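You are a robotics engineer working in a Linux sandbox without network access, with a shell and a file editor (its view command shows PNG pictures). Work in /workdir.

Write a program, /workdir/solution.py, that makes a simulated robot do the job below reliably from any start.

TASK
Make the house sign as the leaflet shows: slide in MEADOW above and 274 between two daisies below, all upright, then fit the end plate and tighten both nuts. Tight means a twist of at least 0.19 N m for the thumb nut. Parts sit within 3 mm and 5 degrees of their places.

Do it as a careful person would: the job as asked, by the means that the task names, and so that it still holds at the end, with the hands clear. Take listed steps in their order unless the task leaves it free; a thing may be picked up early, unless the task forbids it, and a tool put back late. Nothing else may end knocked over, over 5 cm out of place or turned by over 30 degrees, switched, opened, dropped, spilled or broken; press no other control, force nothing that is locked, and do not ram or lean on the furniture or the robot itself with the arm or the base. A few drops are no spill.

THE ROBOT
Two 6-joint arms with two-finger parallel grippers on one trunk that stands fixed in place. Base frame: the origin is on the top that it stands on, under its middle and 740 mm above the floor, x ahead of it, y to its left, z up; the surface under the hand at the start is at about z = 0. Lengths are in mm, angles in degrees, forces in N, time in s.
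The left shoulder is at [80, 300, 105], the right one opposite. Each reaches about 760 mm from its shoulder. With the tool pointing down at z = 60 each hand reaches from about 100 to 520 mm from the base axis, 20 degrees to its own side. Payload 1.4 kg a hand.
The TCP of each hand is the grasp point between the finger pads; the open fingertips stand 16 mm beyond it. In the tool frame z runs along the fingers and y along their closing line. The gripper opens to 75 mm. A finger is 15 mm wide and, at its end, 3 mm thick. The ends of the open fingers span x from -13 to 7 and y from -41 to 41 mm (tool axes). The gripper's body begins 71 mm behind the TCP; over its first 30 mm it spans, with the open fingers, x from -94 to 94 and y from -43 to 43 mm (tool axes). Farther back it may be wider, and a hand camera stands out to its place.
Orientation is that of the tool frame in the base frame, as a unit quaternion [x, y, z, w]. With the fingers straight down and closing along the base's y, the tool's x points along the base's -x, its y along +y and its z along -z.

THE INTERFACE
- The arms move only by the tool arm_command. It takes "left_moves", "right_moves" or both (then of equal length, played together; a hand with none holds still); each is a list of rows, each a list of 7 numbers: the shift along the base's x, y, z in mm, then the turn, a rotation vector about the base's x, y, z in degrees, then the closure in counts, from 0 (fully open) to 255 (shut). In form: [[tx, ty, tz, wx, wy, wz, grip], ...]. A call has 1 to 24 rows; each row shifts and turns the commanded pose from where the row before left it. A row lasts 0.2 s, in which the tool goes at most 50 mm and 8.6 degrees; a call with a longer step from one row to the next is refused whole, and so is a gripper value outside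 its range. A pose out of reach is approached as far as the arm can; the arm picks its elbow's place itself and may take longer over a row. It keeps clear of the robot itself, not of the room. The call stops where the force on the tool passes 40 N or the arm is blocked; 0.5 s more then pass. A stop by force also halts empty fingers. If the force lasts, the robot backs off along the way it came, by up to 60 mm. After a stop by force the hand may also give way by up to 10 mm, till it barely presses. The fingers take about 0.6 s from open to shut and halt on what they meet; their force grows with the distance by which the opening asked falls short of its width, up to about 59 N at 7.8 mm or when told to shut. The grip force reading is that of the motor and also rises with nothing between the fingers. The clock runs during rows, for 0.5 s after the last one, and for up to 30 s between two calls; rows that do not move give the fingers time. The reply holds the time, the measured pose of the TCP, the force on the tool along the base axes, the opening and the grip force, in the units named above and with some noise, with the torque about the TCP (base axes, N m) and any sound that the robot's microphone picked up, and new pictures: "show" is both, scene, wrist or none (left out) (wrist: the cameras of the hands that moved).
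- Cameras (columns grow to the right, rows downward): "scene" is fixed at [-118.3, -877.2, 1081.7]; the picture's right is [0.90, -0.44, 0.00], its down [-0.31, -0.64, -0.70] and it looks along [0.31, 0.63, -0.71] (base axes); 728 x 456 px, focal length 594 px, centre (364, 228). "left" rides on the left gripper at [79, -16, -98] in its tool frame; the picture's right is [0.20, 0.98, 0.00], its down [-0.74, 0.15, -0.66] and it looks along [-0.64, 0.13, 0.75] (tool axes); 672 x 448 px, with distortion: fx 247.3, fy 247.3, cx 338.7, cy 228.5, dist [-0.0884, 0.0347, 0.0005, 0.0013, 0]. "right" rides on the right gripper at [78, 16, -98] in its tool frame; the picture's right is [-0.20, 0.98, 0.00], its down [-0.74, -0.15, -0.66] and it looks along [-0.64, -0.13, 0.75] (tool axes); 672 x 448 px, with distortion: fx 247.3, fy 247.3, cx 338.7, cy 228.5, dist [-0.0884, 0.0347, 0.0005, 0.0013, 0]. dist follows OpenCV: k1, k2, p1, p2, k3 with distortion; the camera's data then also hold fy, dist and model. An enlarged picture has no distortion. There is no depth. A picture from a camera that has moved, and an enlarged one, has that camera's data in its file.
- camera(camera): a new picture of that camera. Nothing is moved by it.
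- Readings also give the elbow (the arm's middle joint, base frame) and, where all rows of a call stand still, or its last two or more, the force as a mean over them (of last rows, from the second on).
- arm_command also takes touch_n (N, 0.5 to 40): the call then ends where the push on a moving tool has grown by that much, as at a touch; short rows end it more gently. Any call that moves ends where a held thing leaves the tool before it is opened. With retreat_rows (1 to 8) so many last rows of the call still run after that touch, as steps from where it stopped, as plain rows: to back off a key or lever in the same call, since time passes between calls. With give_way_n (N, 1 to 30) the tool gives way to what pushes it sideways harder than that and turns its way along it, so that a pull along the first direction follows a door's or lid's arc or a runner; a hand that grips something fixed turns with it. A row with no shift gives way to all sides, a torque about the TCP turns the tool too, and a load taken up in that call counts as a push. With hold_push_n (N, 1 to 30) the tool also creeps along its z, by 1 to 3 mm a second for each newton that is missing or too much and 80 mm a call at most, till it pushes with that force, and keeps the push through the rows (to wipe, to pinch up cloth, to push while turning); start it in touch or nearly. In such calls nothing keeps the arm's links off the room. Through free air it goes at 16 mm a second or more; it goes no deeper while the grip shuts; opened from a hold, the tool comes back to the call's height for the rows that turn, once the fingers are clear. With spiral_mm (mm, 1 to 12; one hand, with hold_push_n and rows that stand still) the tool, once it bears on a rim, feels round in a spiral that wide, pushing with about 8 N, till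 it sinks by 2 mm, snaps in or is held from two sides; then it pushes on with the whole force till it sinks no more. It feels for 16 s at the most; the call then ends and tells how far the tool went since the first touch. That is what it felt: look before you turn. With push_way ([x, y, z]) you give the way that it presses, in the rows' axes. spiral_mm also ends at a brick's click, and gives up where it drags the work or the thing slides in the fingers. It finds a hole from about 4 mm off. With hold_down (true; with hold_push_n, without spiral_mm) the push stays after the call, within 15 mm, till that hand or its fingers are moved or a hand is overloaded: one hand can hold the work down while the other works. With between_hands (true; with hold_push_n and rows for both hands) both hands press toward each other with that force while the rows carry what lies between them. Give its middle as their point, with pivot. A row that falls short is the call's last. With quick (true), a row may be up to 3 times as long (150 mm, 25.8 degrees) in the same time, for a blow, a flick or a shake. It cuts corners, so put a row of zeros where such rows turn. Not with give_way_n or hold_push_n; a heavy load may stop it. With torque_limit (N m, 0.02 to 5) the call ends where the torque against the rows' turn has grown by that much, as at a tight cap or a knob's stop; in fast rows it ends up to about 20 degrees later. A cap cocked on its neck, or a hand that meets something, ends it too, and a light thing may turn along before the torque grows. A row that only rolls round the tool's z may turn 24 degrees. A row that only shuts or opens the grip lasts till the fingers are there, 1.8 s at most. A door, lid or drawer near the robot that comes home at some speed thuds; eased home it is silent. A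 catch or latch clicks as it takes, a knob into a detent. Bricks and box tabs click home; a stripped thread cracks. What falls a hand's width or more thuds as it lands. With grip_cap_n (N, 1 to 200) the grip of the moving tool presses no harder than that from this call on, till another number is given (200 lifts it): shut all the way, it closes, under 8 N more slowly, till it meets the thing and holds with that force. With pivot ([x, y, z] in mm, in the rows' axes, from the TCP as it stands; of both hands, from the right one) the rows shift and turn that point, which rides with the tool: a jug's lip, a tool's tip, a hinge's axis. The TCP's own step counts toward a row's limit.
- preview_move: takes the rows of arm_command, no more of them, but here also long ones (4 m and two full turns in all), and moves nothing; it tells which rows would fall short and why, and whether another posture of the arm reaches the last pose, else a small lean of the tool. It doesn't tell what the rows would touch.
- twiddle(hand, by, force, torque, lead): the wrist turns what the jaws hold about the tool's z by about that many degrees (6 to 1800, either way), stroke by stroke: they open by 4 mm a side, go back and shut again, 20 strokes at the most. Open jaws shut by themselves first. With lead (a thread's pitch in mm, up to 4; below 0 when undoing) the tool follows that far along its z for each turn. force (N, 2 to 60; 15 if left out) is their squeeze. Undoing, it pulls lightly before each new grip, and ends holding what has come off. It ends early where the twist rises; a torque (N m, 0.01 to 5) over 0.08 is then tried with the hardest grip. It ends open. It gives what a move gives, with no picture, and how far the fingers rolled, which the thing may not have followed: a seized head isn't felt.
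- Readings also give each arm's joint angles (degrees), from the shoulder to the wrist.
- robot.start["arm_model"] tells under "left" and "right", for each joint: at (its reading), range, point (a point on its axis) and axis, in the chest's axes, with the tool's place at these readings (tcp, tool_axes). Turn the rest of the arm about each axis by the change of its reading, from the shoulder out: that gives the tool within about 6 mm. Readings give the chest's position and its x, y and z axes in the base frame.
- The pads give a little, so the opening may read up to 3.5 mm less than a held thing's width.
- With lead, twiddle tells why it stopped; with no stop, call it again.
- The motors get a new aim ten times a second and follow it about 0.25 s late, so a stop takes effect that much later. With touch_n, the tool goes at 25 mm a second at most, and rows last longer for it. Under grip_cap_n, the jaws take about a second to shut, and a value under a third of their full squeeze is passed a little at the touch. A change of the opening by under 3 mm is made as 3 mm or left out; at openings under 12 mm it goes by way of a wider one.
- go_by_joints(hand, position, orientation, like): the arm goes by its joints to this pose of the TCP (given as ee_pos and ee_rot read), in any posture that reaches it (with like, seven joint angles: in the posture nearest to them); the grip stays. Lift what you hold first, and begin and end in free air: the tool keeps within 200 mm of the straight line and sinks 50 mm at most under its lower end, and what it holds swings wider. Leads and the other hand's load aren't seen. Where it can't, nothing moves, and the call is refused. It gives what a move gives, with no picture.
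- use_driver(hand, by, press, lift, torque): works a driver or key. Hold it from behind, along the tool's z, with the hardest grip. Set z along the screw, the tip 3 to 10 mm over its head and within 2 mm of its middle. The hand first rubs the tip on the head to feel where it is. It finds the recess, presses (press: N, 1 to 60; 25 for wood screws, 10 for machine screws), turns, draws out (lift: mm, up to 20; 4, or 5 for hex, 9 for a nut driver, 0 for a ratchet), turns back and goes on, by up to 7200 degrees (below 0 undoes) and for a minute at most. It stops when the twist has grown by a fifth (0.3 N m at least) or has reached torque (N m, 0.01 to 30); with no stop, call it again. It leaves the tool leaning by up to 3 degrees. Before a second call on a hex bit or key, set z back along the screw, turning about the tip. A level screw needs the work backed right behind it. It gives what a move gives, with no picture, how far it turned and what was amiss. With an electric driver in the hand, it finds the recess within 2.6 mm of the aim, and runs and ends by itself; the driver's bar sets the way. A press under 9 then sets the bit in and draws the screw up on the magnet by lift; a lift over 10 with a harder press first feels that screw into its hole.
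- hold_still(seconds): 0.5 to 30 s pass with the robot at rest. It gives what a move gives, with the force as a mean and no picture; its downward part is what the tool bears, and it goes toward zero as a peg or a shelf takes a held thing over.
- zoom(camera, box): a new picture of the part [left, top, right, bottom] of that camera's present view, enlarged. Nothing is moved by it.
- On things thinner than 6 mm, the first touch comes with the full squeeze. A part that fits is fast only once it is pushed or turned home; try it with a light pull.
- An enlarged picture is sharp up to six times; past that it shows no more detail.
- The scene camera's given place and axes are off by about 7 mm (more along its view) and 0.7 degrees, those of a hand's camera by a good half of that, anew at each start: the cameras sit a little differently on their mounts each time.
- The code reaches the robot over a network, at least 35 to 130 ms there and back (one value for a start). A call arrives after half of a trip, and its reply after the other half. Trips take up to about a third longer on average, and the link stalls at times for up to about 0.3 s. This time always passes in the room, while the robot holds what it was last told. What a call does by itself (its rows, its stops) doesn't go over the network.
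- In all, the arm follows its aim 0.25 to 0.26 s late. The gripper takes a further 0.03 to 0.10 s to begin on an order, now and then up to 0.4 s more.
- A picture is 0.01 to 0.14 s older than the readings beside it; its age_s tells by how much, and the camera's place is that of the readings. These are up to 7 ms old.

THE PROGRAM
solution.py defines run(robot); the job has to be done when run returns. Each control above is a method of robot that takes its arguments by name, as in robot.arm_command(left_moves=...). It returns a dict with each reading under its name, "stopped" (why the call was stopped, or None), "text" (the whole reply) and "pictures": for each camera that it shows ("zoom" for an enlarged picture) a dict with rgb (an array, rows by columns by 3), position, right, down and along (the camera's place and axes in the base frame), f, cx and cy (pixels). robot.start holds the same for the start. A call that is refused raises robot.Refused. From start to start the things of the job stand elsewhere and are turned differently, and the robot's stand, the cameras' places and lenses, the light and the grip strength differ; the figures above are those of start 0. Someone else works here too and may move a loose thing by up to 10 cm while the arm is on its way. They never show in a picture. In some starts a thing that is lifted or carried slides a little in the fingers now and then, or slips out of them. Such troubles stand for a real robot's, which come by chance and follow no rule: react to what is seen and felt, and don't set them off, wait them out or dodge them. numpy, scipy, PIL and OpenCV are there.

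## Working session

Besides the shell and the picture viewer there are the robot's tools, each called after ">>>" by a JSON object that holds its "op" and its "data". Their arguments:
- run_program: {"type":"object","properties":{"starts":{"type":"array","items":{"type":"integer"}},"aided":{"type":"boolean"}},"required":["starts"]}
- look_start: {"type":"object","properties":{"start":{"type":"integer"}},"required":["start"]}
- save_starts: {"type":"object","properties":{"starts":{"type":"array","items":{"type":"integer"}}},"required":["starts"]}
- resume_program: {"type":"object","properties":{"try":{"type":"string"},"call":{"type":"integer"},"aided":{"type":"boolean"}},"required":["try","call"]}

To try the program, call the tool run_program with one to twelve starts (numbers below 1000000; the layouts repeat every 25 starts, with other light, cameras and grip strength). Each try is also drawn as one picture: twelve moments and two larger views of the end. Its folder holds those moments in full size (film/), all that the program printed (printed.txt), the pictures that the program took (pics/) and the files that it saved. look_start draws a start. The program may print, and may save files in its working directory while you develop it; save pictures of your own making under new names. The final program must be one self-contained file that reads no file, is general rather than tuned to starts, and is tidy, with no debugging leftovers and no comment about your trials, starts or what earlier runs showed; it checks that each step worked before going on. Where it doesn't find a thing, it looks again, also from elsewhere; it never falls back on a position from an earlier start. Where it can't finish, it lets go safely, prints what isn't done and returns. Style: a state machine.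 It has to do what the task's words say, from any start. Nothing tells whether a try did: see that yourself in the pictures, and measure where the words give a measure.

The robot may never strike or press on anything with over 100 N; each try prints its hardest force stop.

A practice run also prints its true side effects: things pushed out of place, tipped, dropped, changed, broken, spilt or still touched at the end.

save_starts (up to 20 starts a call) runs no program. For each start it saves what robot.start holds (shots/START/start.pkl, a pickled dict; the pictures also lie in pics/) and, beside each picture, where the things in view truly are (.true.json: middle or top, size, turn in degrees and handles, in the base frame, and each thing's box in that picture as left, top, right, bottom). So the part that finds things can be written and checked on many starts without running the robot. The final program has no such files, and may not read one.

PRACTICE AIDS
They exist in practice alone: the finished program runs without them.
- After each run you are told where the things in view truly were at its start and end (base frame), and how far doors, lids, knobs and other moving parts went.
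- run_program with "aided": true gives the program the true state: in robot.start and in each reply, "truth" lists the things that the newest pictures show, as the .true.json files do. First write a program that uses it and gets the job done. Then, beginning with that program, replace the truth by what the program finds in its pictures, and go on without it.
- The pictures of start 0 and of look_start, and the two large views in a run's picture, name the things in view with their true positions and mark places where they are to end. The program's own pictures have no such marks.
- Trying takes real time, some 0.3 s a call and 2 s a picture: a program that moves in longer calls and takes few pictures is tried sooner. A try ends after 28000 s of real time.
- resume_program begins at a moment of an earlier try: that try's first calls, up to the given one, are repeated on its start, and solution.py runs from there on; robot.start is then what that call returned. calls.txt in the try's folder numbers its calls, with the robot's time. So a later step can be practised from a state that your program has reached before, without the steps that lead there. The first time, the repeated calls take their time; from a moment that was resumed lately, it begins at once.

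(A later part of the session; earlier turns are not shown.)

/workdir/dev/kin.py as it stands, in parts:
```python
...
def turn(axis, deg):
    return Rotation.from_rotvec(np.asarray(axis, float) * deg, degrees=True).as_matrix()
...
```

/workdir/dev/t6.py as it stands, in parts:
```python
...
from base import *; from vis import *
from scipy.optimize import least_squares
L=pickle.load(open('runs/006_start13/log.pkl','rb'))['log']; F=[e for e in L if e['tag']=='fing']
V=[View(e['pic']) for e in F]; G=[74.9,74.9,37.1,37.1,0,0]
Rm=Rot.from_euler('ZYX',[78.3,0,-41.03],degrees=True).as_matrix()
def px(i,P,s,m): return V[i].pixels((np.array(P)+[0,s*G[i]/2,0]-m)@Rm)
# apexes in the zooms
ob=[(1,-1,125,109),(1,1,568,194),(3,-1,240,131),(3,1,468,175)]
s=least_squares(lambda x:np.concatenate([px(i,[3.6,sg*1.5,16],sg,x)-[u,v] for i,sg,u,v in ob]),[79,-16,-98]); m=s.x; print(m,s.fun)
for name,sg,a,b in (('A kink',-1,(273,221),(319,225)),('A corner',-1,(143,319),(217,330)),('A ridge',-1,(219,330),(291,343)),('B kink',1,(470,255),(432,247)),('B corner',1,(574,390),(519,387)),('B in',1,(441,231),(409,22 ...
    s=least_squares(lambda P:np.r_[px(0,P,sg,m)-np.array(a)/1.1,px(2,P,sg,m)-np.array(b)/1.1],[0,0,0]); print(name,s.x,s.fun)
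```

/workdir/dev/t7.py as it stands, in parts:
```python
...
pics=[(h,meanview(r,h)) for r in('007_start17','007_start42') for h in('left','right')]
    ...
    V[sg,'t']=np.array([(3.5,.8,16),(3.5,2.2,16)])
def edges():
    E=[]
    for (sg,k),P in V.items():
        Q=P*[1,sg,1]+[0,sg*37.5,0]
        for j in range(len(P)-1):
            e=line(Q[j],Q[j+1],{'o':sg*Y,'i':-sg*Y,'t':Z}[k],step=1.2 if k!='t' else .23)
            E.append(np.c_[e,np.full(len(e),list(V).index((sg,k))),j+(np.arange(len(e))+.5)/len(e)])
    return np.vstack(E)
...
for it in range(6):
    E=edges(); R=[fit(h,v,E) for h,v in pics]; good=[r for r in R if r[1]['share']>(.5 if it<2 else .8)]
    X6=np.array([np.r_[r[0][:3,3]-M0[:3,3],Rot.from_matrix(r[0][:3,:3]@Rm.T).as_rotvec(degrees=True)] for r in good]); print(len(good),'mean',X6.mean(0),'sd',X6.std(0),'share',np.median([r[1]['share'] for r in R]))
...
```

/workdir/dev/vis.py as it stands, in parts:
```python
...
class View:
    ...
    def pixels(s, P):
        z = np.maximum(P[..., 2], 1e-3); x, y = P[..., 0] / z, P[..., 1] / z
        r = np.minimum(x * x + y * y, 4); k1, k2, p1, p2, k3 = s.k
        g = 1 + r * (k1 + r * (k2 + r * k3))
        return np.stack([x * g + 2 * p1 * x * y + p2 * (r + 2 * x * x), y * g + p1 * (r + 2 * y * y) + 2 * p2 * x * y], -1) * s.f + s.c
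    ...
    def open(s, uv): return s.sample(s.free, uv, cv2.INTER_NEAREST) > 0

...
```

View /workdir/tmp/a.png

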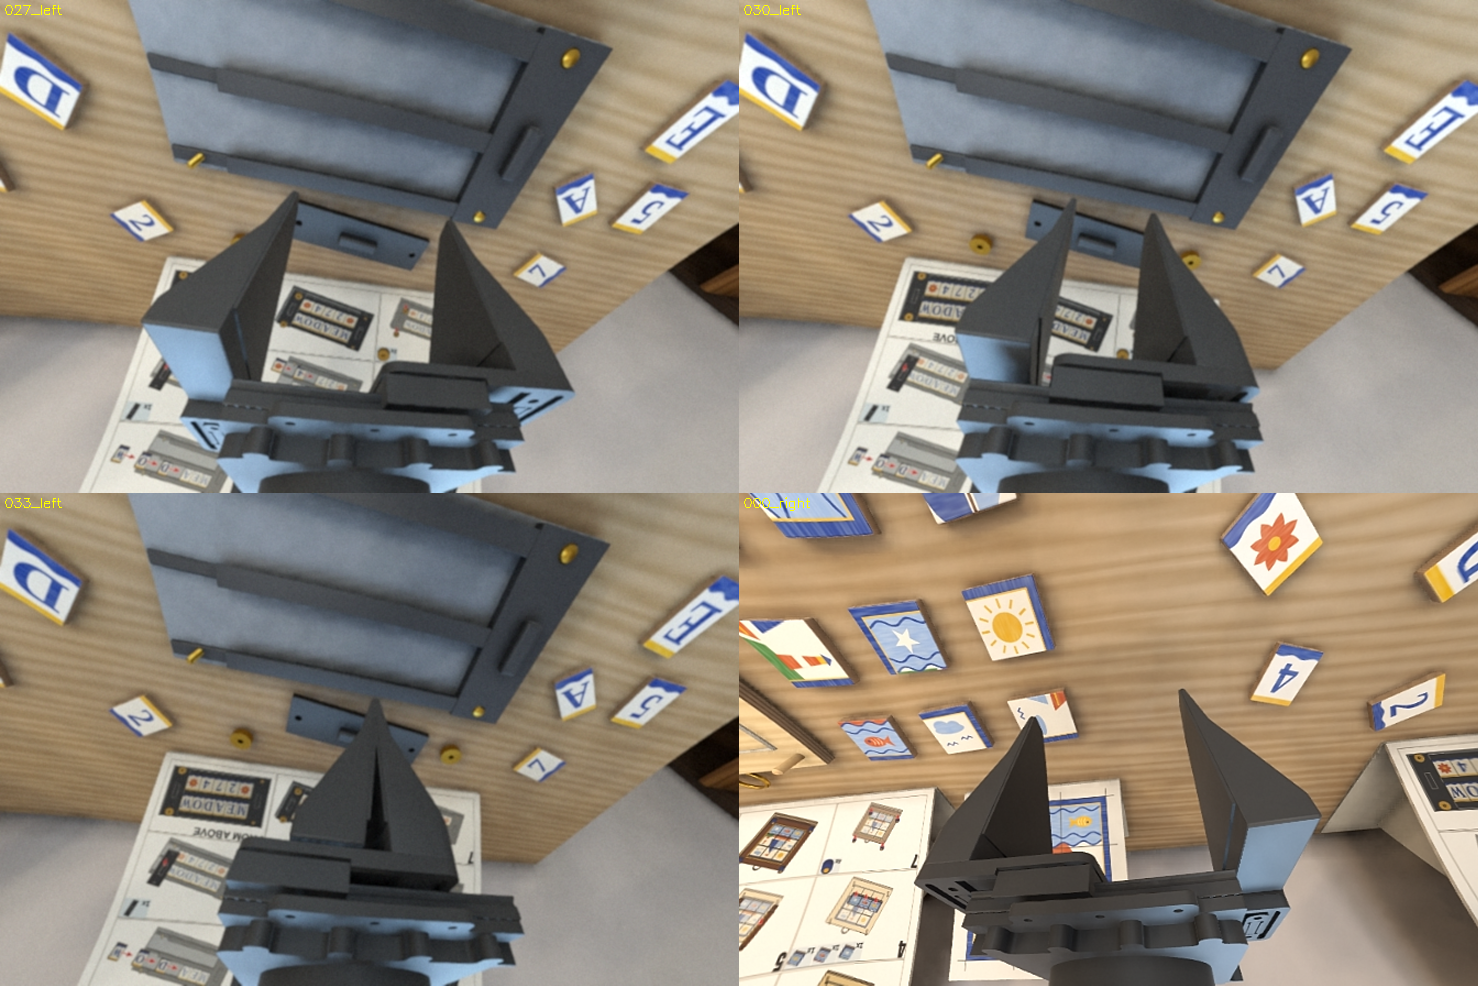

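```bash
cd /workdir; python3 - <<'E'
s=open('dev/t7.py').read()
a=s.index('zs=['); b=s.index('def edges')
s=s[:a]+'''
from scipy.optimize import least_squares
v=pics[0][1]; lum=cv2.resize(v.ch[...,0],None,fx=8,fy=8,interpolation=cv2.INTER_CUBIC)
tr={}
for sg,(u0,u1) in((-1,(200,320)),(1,(350,470))):
    sub=lum[150*8:290*8,u0*8:u1*8]; bg=np.median(sub[:80]); fg=np.percentile(sub,5); m=(sub<(bg+fg)/2).astype(np.uint8)
    c=max(cv2.findContours(m,cv2.RETR_EXTERNAL,cv2.CHAIN_APPROX_NONE)[0],key=len)[:,0]; c=(c+.5)/8-.5+[u0,150]
    top=c[c[:,1]<c[:,1].min()+.2].mean(0); tr[sg]=(c,top)
m=least_squares(lambda x:np.concatenate([v.pixels((np.array([3.6,sg*39,16])-x[:3])@turn(Z,x[3])@Rm)-tr[sg][1] for sg in tr]),[79,-16,-98,0]).x; print(m)
Rr=turn(Z,m[3])@Rm
def back(uv,x):
    K=np.array([[v.f[0],0,v.c[0]],[0,v.f[1],v.c[1]],[0,0,1]]); d=Rr@np.r_[cv2.undistortPoints(np.array([[uv]],float),K,v.k)[0,0],1]; return m[:3]+d*(x-m[0])/d[0]
V={}
for sg,(c,top) in tr.items():
    for k in 'oi':
        P=[]
        for dv in(2,8,16,26,40,60):
            row=c[np.abs(c[:,1]-top[1]-dv)<.2]; u=row[:,0].max() if (k=='o')==(sg>0) else row[:,0].min()
            x=3.6 if k=='o' else -min(4+dv*.45,dv*.8)+ (3.6 if dv<10 else 0)
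            P.append(back((u,top[1]+dv),x)*[1,sg,1]-[0,37.5,0])
        V[sg,k]=np.array(P)
    V[sg,'t']=np.array([back(top+[du,.1],3.6)*[1,sg,1]-[0,37.5,0] for du in(-1,1)])
'''+s[b:]
s=s.replace("else .8)]","else .7)]")
open('dev/t7.py','w').write(s)
E
python3 dev/t7.py
```

```text
[ 72.58 -17.9  -98.2    0.28]
54 mean [-3.24  0.82  0.89  0.01  0.18 -0.05] sd [3.46 2.29 3.82 0.18 0.08 0.16] share 1.0
54 mean [-3.12  0.89  0.99  0.02  0.11 -0.02] sd [3.45 2.26 3.83 0.2  0.11 0.17] share 1.0
54 mean [-3.06  0.93  1.05  0.02  0.07 -0.01] sd [3.45 2.26 3.82 0.2  0.12 0.17] share 1.0
54 mean [0.03 0.02 0.05 0.02 0.05 0.01] sd [3.44 2.26 3.82 0.2  0.12 0.17] share 1.0
54 mean [0.02 0.01 0.04 0.01 0.03 0.02] sd [3.44 2.26 3.82 0.2  0.12 0.17] share 1.0
54 mean [0.01 0.   0.04 0.01 0.02 0.02] sd [3.44 2.26 3.82 0.2  0.12 0.17] share 1.0
(-1, 'o') [[6.6, 3.4, 12.4], [6.6, 4.5, 6.1], [6.6, 5.9, -1.5], [6.6, 7.2, -10.1], [6.6, 11.4, -21.1], [6.6, 17.0, -34.3]]
(-1, 'i') [[5.0, 0.7, 16.1], [0.2, 1.0, 17.7], [-8.2, 1.8, 22.2], [-12.7, 1.8, 18.4], [-19.0, 2.0, 13.0], [-28.0, 2.4, 5.3]]
(-1, 't') [[6.4, 2.9, 14.4], [6.4, 2.0, 14.8]]
(1, 'o') [[6.6, 1.7, 13.2], [6.6, 2.7, 7.8], [6.6, 3.9, 1.2], [6.6, 5.0, -6.6], [6.6, 7.8, -16.1], [6.6, 13.0, -27.9]]
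(1, 'i') [[5.0, -1.0, 14.6], [0.2, -0.8, 15.4], [-8.2, 1.1, 18.8], [-12.7, 1.4, 14.6], [-19.0, 1.6, 8.8], [-28.0, 2.5, 0.6]]
(1, 't') [[6.5, -0.1, 14.4], [6.4, 1.2, 14.8]]
[[-2.67 -2.75 -1.44 -0.13 -0.24  0.28  1.  ]
 [ 1.03  1.68 -1.25  0.16 -0.07 -0.16  1.  ]
 [ 2.38 -4.38 -4.51  0.09  0.07  0.21  1.  ]
 [-2.35  1.93  0.81 -0.13  0.15  0.05  1.  ]
 [-2.71 -2.78 -1.41 -0.16 -0.23  0.3   1.  ]
 [ 1.    1.62 -1.36  0.15 -0.04 -0.19  1.  ]
 [-4.7   0.42 -1.17  0.32  0.22 -0.26  0.9 ]][ WARN:0@13.140] global loadsave.cpp:1063 imwrite_ Unsupported depth image for selected encoder is fallbacked to CV_8U.
```

```bash
cd /workdir; ls -la . dev runs shots | head -120
```

```text
.:
total 40
drwxr-xr-x  8 agent agent 4096 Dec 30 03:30 .
drwxr-xr-x 22 root  root  4096 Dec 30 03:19 ..
drwxr-xr-x  3 agent agent 4096 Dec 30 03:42 dev
drwxr-xr-x  2 agent agent 4096 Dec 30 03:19 pics
drwxr-xr-x 10 agent agent 4096 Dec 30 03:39 runs
drwxr-xr-x 27 agent agent 4096 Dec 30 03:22 shots
-rw-r--r--  1 agent agent 1011 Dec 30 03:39 solution.py
drwxr-xr-x  3 agent agent 4096 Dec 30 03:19 start0
drwxr-xr-x  2 agent agent 4096 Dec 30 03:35 tmp

dev:
total 72
drwxr-xr-x 3 agent agent 4096 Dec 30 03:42 .
drwxr-xr-x 8 agent agent 4096 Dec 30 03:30 ..
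drwxr-xr-x 2 agent agent 4096 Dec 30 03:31 __pycache__
-rw-r--r-- 1 agent agent 3358 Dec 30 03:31 base.py
-rw-r--r-- 1 agent agent 3017 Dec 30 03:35 fm.py
-rw-r--r-- 1 agent agent 2763 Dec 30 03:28 geo1.py
-rw-r--r-- 1 agent agent 2027 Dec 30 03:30 kin.py
-rw-r--r-- 1 agent agent  568 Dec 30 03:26 mont.py
-rw-r--r-- 1 agent agent 1410 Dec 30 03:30 t1.py
-rw-r--r-- 1 agent agent  897 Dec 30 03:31 t2.py
-rw-r--r-- 1 agent agent  568 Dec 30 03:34 t3.py
-rw-r--r-- 1 agent agent 1882 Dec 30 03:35 t4.py
-rw-r--r-- 1 agent agent 2240 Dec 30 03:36 t5.py
-rw-r--r-- 1 agent agent 1048 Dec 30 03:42 t6.py
-rw-r--r-- 1 agent agent 4198 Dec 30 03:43 t7.py
-rw-r--r-- 1 agent agent 4805 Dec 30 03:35 vis.py

runs:
total 40
drwxr-xr-x 10 agent agent 4096 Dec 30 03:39 .
drwxr-xr-x  8 agent agent 4096 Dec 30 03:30 ..
drwxr-xr-x  3 agent agent 4096 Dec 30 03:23 003_start12
drwxr-xr-x  4 agent agent 4096 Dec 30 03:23 004_start13
drwxr-xr-x  4 agent agent 4096 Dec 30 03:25 005_start13
drwxr-xr-x  4 agent agent 4096 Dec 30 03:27 006_start13
drwxr-xr-x  4 agent agent 4096 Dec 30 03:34 007_start17
drwxr-xr-x  4 agent agent 4096 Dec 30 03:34 007_start42
drwxr-xr-x  4 agent agent 4096 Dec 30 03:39 008_start17
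drwxr-xr-x  4 agent agent 4096 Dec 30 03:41 009_start17

shots:
total 108
drwxr-xr-x 27 agent agent 4096 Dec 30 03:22 .
drwxr-xr-x  8 agent agent 4096 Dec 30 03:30 ..
drwxr-xr-x  3 agent agent 4096 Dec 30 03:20 0
drwxr-xr-x  3 agent agent 4096 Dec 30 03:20 1
drwxr-xr-x  3 agent agent 4096 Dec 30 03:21 10
drwxr-xr-x  3 agent agent 4096 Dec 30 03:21 11
drwxr-xr-x  3 agent agent 4096 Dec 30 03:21 12
drwxr-xr-x  3 agent agent 4096 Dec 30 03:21 13
drwxr-xr-x  3 agent agent 4096 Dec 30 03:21 14
drwxr-xr-x  3 agent agent 4096 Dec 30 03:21 15
drwxr-xr-x  3 agent agent 4096 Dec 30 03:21 16
drwxr-xr-x  3 agent agent 4096 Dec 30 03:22 17
drwxr-xr-x  3 agent agent 4096 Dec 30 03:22 18
drwxr-xr-x  3 agent agent 4096 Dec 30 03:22 19
drwxr-xr-x  3 agent agent 4096 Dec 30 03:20 2
drwxr-xr-x  3 agent agent 4096 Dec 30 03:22 20
drwxr-xr-x  3 agent agent 4096 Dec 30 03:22 21
drwxr-xr-x  3 agent agent 4096 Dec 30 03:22 22
drwxr-xr-x  3 agent agent 4096 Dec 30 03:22 23
drwxr-xr-x  3 agent agent 4096 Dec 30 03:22 24
drwxr-xr-x  3 agent agent 4096 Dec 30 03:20 3
drwxr-xr-x  3 agent agent 4096 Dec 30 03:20 4
drwxr-xr-x  3 agent agent 4096 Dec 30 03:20 5
drwxr-xr-x  3 agent agent 4096 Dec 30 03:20 6
drwxr-xr-x  3 agent agent 4096 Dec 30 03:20 7
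drwxr-xr-x  3 agent agent 4096 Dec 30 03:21 8
drwxr-xr-x  3 agent agent 4096 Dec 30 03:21 9
```

```bash
cd /workdir/dev; cat kin.py vis.py fm.py
```

```text
import numpy as np
from scipy.spatial.transform import Rotation

def turn(axis, deg):
    return Rotation.from_rotvec(np.asarray(axis, float) * deg, degrees=True).as_matrix()
def pose(R=np.eye(3), p=(0, 0, 0)):
    T = np.eye(4); T[:3, :3] = R; T[:3, 3] = p; return T
def inv(T):
    return pose(T[:3, :3].T, -T[:3, :3].T @ T[:3, 3])
X, Y, Z = np.eye(3)
class Kin:
    """q = [azimuth, shoulder, elbow, wrist pitch, wrist yaw, roll] in degrees"""
    def __init__(s, start, hand):
        m = start['arm_model'][hand]
        s.sign = 1 if m['axis'][0][2] > 0 else -1
        s.base = np.array([60., -300 * s.sign, 105])
        s.lo = np.array([-148, -88, 2, -88, -88, -118.]); s.hi = np.array([148, 118, 175, 88, 88, 118.])
    def chain(s, q):
        T = pose(turn(Z, q[0]), s.base); out = [T]
        T = T @ pose(turn(Y, q[1]), (20, 0, 0)); out.append(T)
        T = T @ pose(turn(Y, q[2]), (0, 0, 264)); out.append(T)
        T = T @ pose(turn(Y, q[3]), (-60, 0, 245)); out.append(T)
        T = T @ pose(turn(X, q[4]), (0, 0, 74.1)); out.append(T)
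        T = T @ pose(turn(Z, q[5])); out.append(T)
        out.append(T @ pose(p=(44, 0, 166.2)))
        return out
    def fk(s, q): return s.chain(q)[-1]
    def ik(s, T):
        R = T[:3, :3]; w = T[:3, 3] - R @ (44, 0, 166.2) - s.base
        q0 = np.degrees(np.arctan2(w[1], w[0])); A = turn(Z, -q0); z = A @ R[:, 2]
        q4 = -np.degrees(np.arcsin(z[1])); ph = np.arctan2(z[0], z[2])
        r = np.hypot(*w[:2]) - 20 - 74.1 * np.sin(ph); h = w[2] - 74.1 * np.cos(ph)
        d = np.hypot(r, h); a, b = 264, np.hypot(60, 245)
        c = (d * d - a * a - b * b) / (2 * a * b)
        if abs(c) > 1: return None
        e = np.arccos(c); q1 = np.degrees(np.arctan2(r, h) - np.arctan2(b * np.sin(e), a + b * c))
        q2 = np.degrees(e + np.arctan2(60, 245)); q3 = (np.degrees(ph) - q1 - q2 + 180) % 360 - 180
        M = (turn(Y, np.degrees(ph)) @ turn(X, q4)).T @ A @ R
        return np.array([q0, q1, q2, q3, q4, np.degrees(np.arctan2(M[1, 0], M[0, 0]))])
import numpy as np, cv2
from scipy.spatial.transform import Rotation
from kin import *

def apply(T, P): return np.asarray(P, float) @ T[:3, :3].T + T[:3, 3]
def twist(x): return pose(Rotation.from_rotvec(x[3:], degrees=True).as_matrix(), x[:3])
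def untwist(T): return np.r_[T[:3, 3], Rotation.from_matrix(T[:3, :3]).as_rotvec(degrees=True)]

class View:
    def __init__(s, pic):
        s.rgb = np.asarray(pic['rgb']); s.h, s.w = s.rgb.shape[:2]
        s.f = np.array([pic['f'], pic.get('fy', pic['f'])]); s.c = np.array([pic['cx'], pic['cy']]) - .5
        s.k = np.array(pic.get('dist', [0] * 5), float)
        R = Rotation.from_matrix(np.c_[pic['right'], pic['down'], pic['along']]).as_matrix()
        s.read = pose(R, pic['position']); s.T = s.read
        L = np.log(s.rgb.astype(np.float32) + 12)
        s.ch = np.dstack([L.mean(2), L[..., 0] - L[..., 2], L[..., 1] - (L[..., 0] + L[..., 2]) / 2])
        s.free = np.ones((s.h, s.w), np.uint8)
    def pixels(s, P):
        z = np.maximum(P[..., 2], 1e-3); x, y = P[..., 0] / z, P[..., 1] / z
        r = np.minimum(x * x + y * y, 4); k1, k2, p1, p2, k3 = s.k
        g = 1 + r * (k1 + r * (k2 + r * k3))
        return np.stack([x * g + 2 * p1 * x * y + p2 * (r + 2 * x * x), y * g + p1 * (r + 2 * y * y) + 2 * p2 * x * y], -1) * s.f + s.c
    def sample(s, img, uv, interp=cv2.INTER_LINEAR):
        m = np.clip(uv, -10, 4000).astype(np.float32); m2 = m.reshape(m.shape[0], -1, 2)
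        out = cv2.remap(img, m2, None, interp)
        return out.reshape(m.shape[:-1] + img.shape[2:])
    def open(s, uv): return s.sample(s.free, uv, cv2.INTER_NEAREST) > 0

def blocked(eye, P, boxes, shrink=.15):
    d = eye - P; d = np.where(np.abs(d) < 1e-9, 1e-9, d)
    a = (boxes[None, :, 0] + shrink - P[:, None]) / d[:, None]; b = (boxes[None, :, 1] - shrink - P[:, None]) / d[:, None]
    t0 = np.minimum(a, b).max(2); t1 = np.maximum(a, b).min(2)
    return (t1 > np.maximum(t0, 0)) & (t0 < 1)

def line(a, b, out, step=4):
    a, b = np.array(a, float), np.array(b, float); n = max(2, int(np.linalg.norm(b - a) / step))
    t = (np.arange(n) + .5) / n
    return np.c_[a + t[:, None] * (b - a), np.tile((b - a) / np.linalg.norm(b - a), (n, 1)), np.tile(out, (n, 1))]

def find_edges(view, uv, n, reach, weights=(1, 1, 1), signed=None, near=None):
    s = np.arange(-reach - 1, reach + 1.01, .5); t = np.c_[-n[:, 1], n[:, 0]]
    grid = uv[:, None, None] + s[None, :, None, None] * n[:, None, None] + np.array([-1.5, 0, 1.5])[None, None, :, None] * t[:, None, None]
    prof = view.sample(view.ch, grid).mean(2); ok = view.open(grid[:, :, 1])
    g = prof[:, 2:] - prof[:, :-2]; s = s[1:-1]; ok = ok[:, 2:] & ok[:, :-2]
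    g = g @ np.array(signed, np.float32) if signed is not None else np.linalg.norm(g * weights, axis=2)
    peak = (g[:, 1:-1] >= g[:, 2:]) & (g[:, 1:-1] > g[:, :-2]) & ok[:, 2:] & ok[:, :-2]
    score = np.where(peak, np.sqrt(np.maximum(g[:, 1:-1], 0)) * np.exp(-.5 * (s[1:-1] / (near or reach)) ** 2), 0)
    j = score.argmax(1) + 1; i = np.arange(len(uv)); a, b, c = g[i, j - 1], g[i, j], g[i, j + 1]
    off = s[j] + .25 * (c - a) / np.maximum(2 * b - a - c, 1e-6)
    return off, np.where(score.max(1) > 0, b, 0)

def edge_geometry(view, C, E):
    P = apply(C, E[:, :3]); uv = view.pixels(P)
    t = view.pixels(P + .2 * E[:, 3:6] @ C[:3, :3].T) - uv; t /= np.linalg.norm(t, axis=1)[:, None] + 1e-9
    n = np.c_[-t[:, 1], t[:, 0]]
    n *= np.sign(((view.pixels(P + .2 * E[:, 6:9] @ C[:3, :3].T) - uv) * n).sum(1) + 1e-12)[:, None]
    return P, uv, n

def fit_edges(view, C0, stages, sigma, start=None):
    """C0: object in camera. stages: (edges(eye), reach px, kwargs)"""
    C = C0 if start is None else start; W = np.diag(1 / np.array(sigma, float) ** 2)
    for pick, reach, kw in stages:
        E = pick(inv(C)[:3, 3]); P, uv, n = edge_geometry(view, C, E)
        ok = (P[:, 2] > 20) & view.open(uv[:, None])[:, 0]
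        if ok.sum() < 8: return C, None
        E, uv, n = E[ok], uv[ok], n[ok]
        off, g = find_edges(view, uv, n, reach, **kw); goal = uv + off[:, None] * n
        w0 = np.clip((g - .015) / .06, 0, 1)
        for scale in (reach, reach / 2, reach / 4, reach / 4):
            scale = max(scale, .5)
            P = apply(C, E[:, :3]); uv = view.pixels(P); r = ((goal - uv) * n).sum(1)
            G = np.stack([((view.pixels(P + .1 * C[:3, k]) - uv) * n).sum(1) * 10 for k in range(3)], 1)
            J = np.c_[G, np.radians(np.cross(E[:, :3], G))]
            w = w0 / (1 + (r / scale) ** 2) ** 2 / (2 * scale) ** 2
            H = J.T @ (J * w[:, None])
            C = C @ twist(np.linalg.solve(H + W, J.T @ (w * r) - W @ untwist(inv(C0) @ C)))
    good = (np.abs(r) < 1) & (g > .03)
    return C, dict(H=H, share=good.mean(), count=int(good.sum()), E=E, r=r, w=w0, goal=goal, n=n)
from vis import *
PAR=dict(hs=12,xr=156,xl=105,c=5,cl=8,oi=62,oo=75,li=59,lo=75,ht=23.8,hl=16,ch=1.5,px0=-156,px1=-106,py=78,pz=26,L=160,W=80)
def frame_model(hs,xr,xl,c,cl,oi,oo,li,lo,ht,hl,ch,px0,px1,py,pz,L,W):
    boxes=[[(-L,-W,0),(L,W,hs)],[(px1,-cl,hs),(xl,cl,ht)],[(xl,-c+ch,hs),(xr,c-ch,hl)],[(px0,-py,hs),(px1,py,pz)],[(-138,-21,pz),(-124,21,38)]]
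    for s in (1,-1):
        ys=lambda a,b:sorted((s*a,s*b))
        for x0,x1,(a,b),z in ((px1,xl,ys(li,lo),ht),(xl,xr,ys(oi+ch,oo-ch),hl),(126,136,ys(63,73),38),(-138,-124,ys(61,75),pz+4)): boxes.append([(x0,a,hs),(x1,b,z)])
    def rect(x0,x1,y0,y1,z,sides='xXyY',step=5,n=None):
        e={'x':((x0,y0+1,z),(x0,y1-1,z),-X),'X':((x1,y0+1,z),(x1,y1-1,z),X),'y':((x0+1,y0,z),(x1-1,y0,z),-Y),'Y':((x0+1,y1,z),(x1-1,y1,z),Y)}
        N={'x':n[1],'X':n[1],'y':n[0],'Y':n[0]}
        return [line(*e[k],step=np.linalg.norm(np.subtract(e[k][0],e[k][1]))/(N[k]+.5)) for k in sides]
    G=[]
    G.append(rect(-L,L,-W,W,0,n=(60,36)))
    G.append(rect(-L,L,-W,W,hs,n=(60,36)))
    G.append(rect(px1,xl,-cl,cl,ht,'XyY',n=(40,6))+rect(px1,xl,li,lo,ht,'XyY',n=(40,6))+rect(px1,xl,-lo,-li,ht,'XyY',n=(40,6)))
    G.append(rect(px0,px1,-py,py,pz,n=(10,30)))
    G.append(rect(xl,xr,-c,c,hs,'XyY',n=(14,4))+rect(xl,xr,oi,oo,hs,'XyY',n=(14,4))+rect(xl,xr,-oo,-oi,hs,'XyY',n=(14,4)))
    G.append(rect(xl,xr,-c+ch,c-ch,hl,'XyY',n=(14,4))+rect(xl,xr,oi+ch,oo-ch,hl,'XyY',n=(14,4))+rect(xl,xr,-oo+ch,-oi-ch,hl,'XyY',n=(14,4)))
    E=np.vstack([np.c_[np.vstack(g),np.full(len(np.vstack(g)),i)] for i,g in enumerate(G)])
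    return np.array(boxes,float),np.c_[E,np.arange(len(E))]
BOX,EDG=frame_model(**PAR)
def setpar(p):
    global BOX,EDG
    PAR.update(p); BOX,EDG=frame_model(**PAR)
def visible(eye):
    E=EDG[~blocked(eye,EDG[:,:3],BOX).any(1)]
    facing=((eye-E[:,:3])*E[:,6:9]).sum(1)>0
    return E[~(np.isin(E[:,9],(0,4))&~facing)&~((E[:,9]==5)&facing)]
def outline(eye):
    E=visible(eye); P=E[:,:3]+1.0*E[:,6:9]; G=eye+(P-eye)*(eye[2]/(eye[2]-P[:,2]))[:,None]
    return E[~blocked(eye,G,BOX).any(1)]
def fit_frame(v,C0,reach=30,sigma=(20,20,10,4,4,4)):
    k=v.f[0]/247
    st=[(outline,r,dict(signed=(0,1,0))) for r in (30,20,12,6,4) if r<=reach]+[(visible,3,dict(near=2)),(visible,2,dict(near=1.5)),(visible,2,dict(near=1))]
    return fit_edges(v,C0,st,sigma)
def rough_mask(v,h):
    P=np.array([(255,165),(283,170),(258,290),(250,340),(385,340),(385,230),(398,190),(420,190),(540,350),(530,380),(490,448),(180,448),(115,280),(200,220)],float)
    if h=='right': P[:,0]=677-P[:,0]
    m=np.zeros_like(v.free); cv2.fillPoly(m,[P.astype(np.int32)],1); v.free&=1-cv2.dilate(m,np.ones((17,17),np.uint8))
def draw(v,C,info,sc=1):
    im=cv2.resize(v.rgb[:,:,::-1],None,fx=sc,fy=sc,interpolation=cv2.INTER_CUBIC).copy()
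    if info:
        uv=v.pixels(apply(C,info['E'][:,:3]))
        for p,r,w in zip(uv,info['r'],info['w']): cv2.circle(im,tuple(int(x) for x in ((p+.5)*sc-.5)*8),6,(0,255,0) if abs(r)<1 and w>.2 else (0,0,255),-1,cv2.LINE_AA,3)
    return im
```

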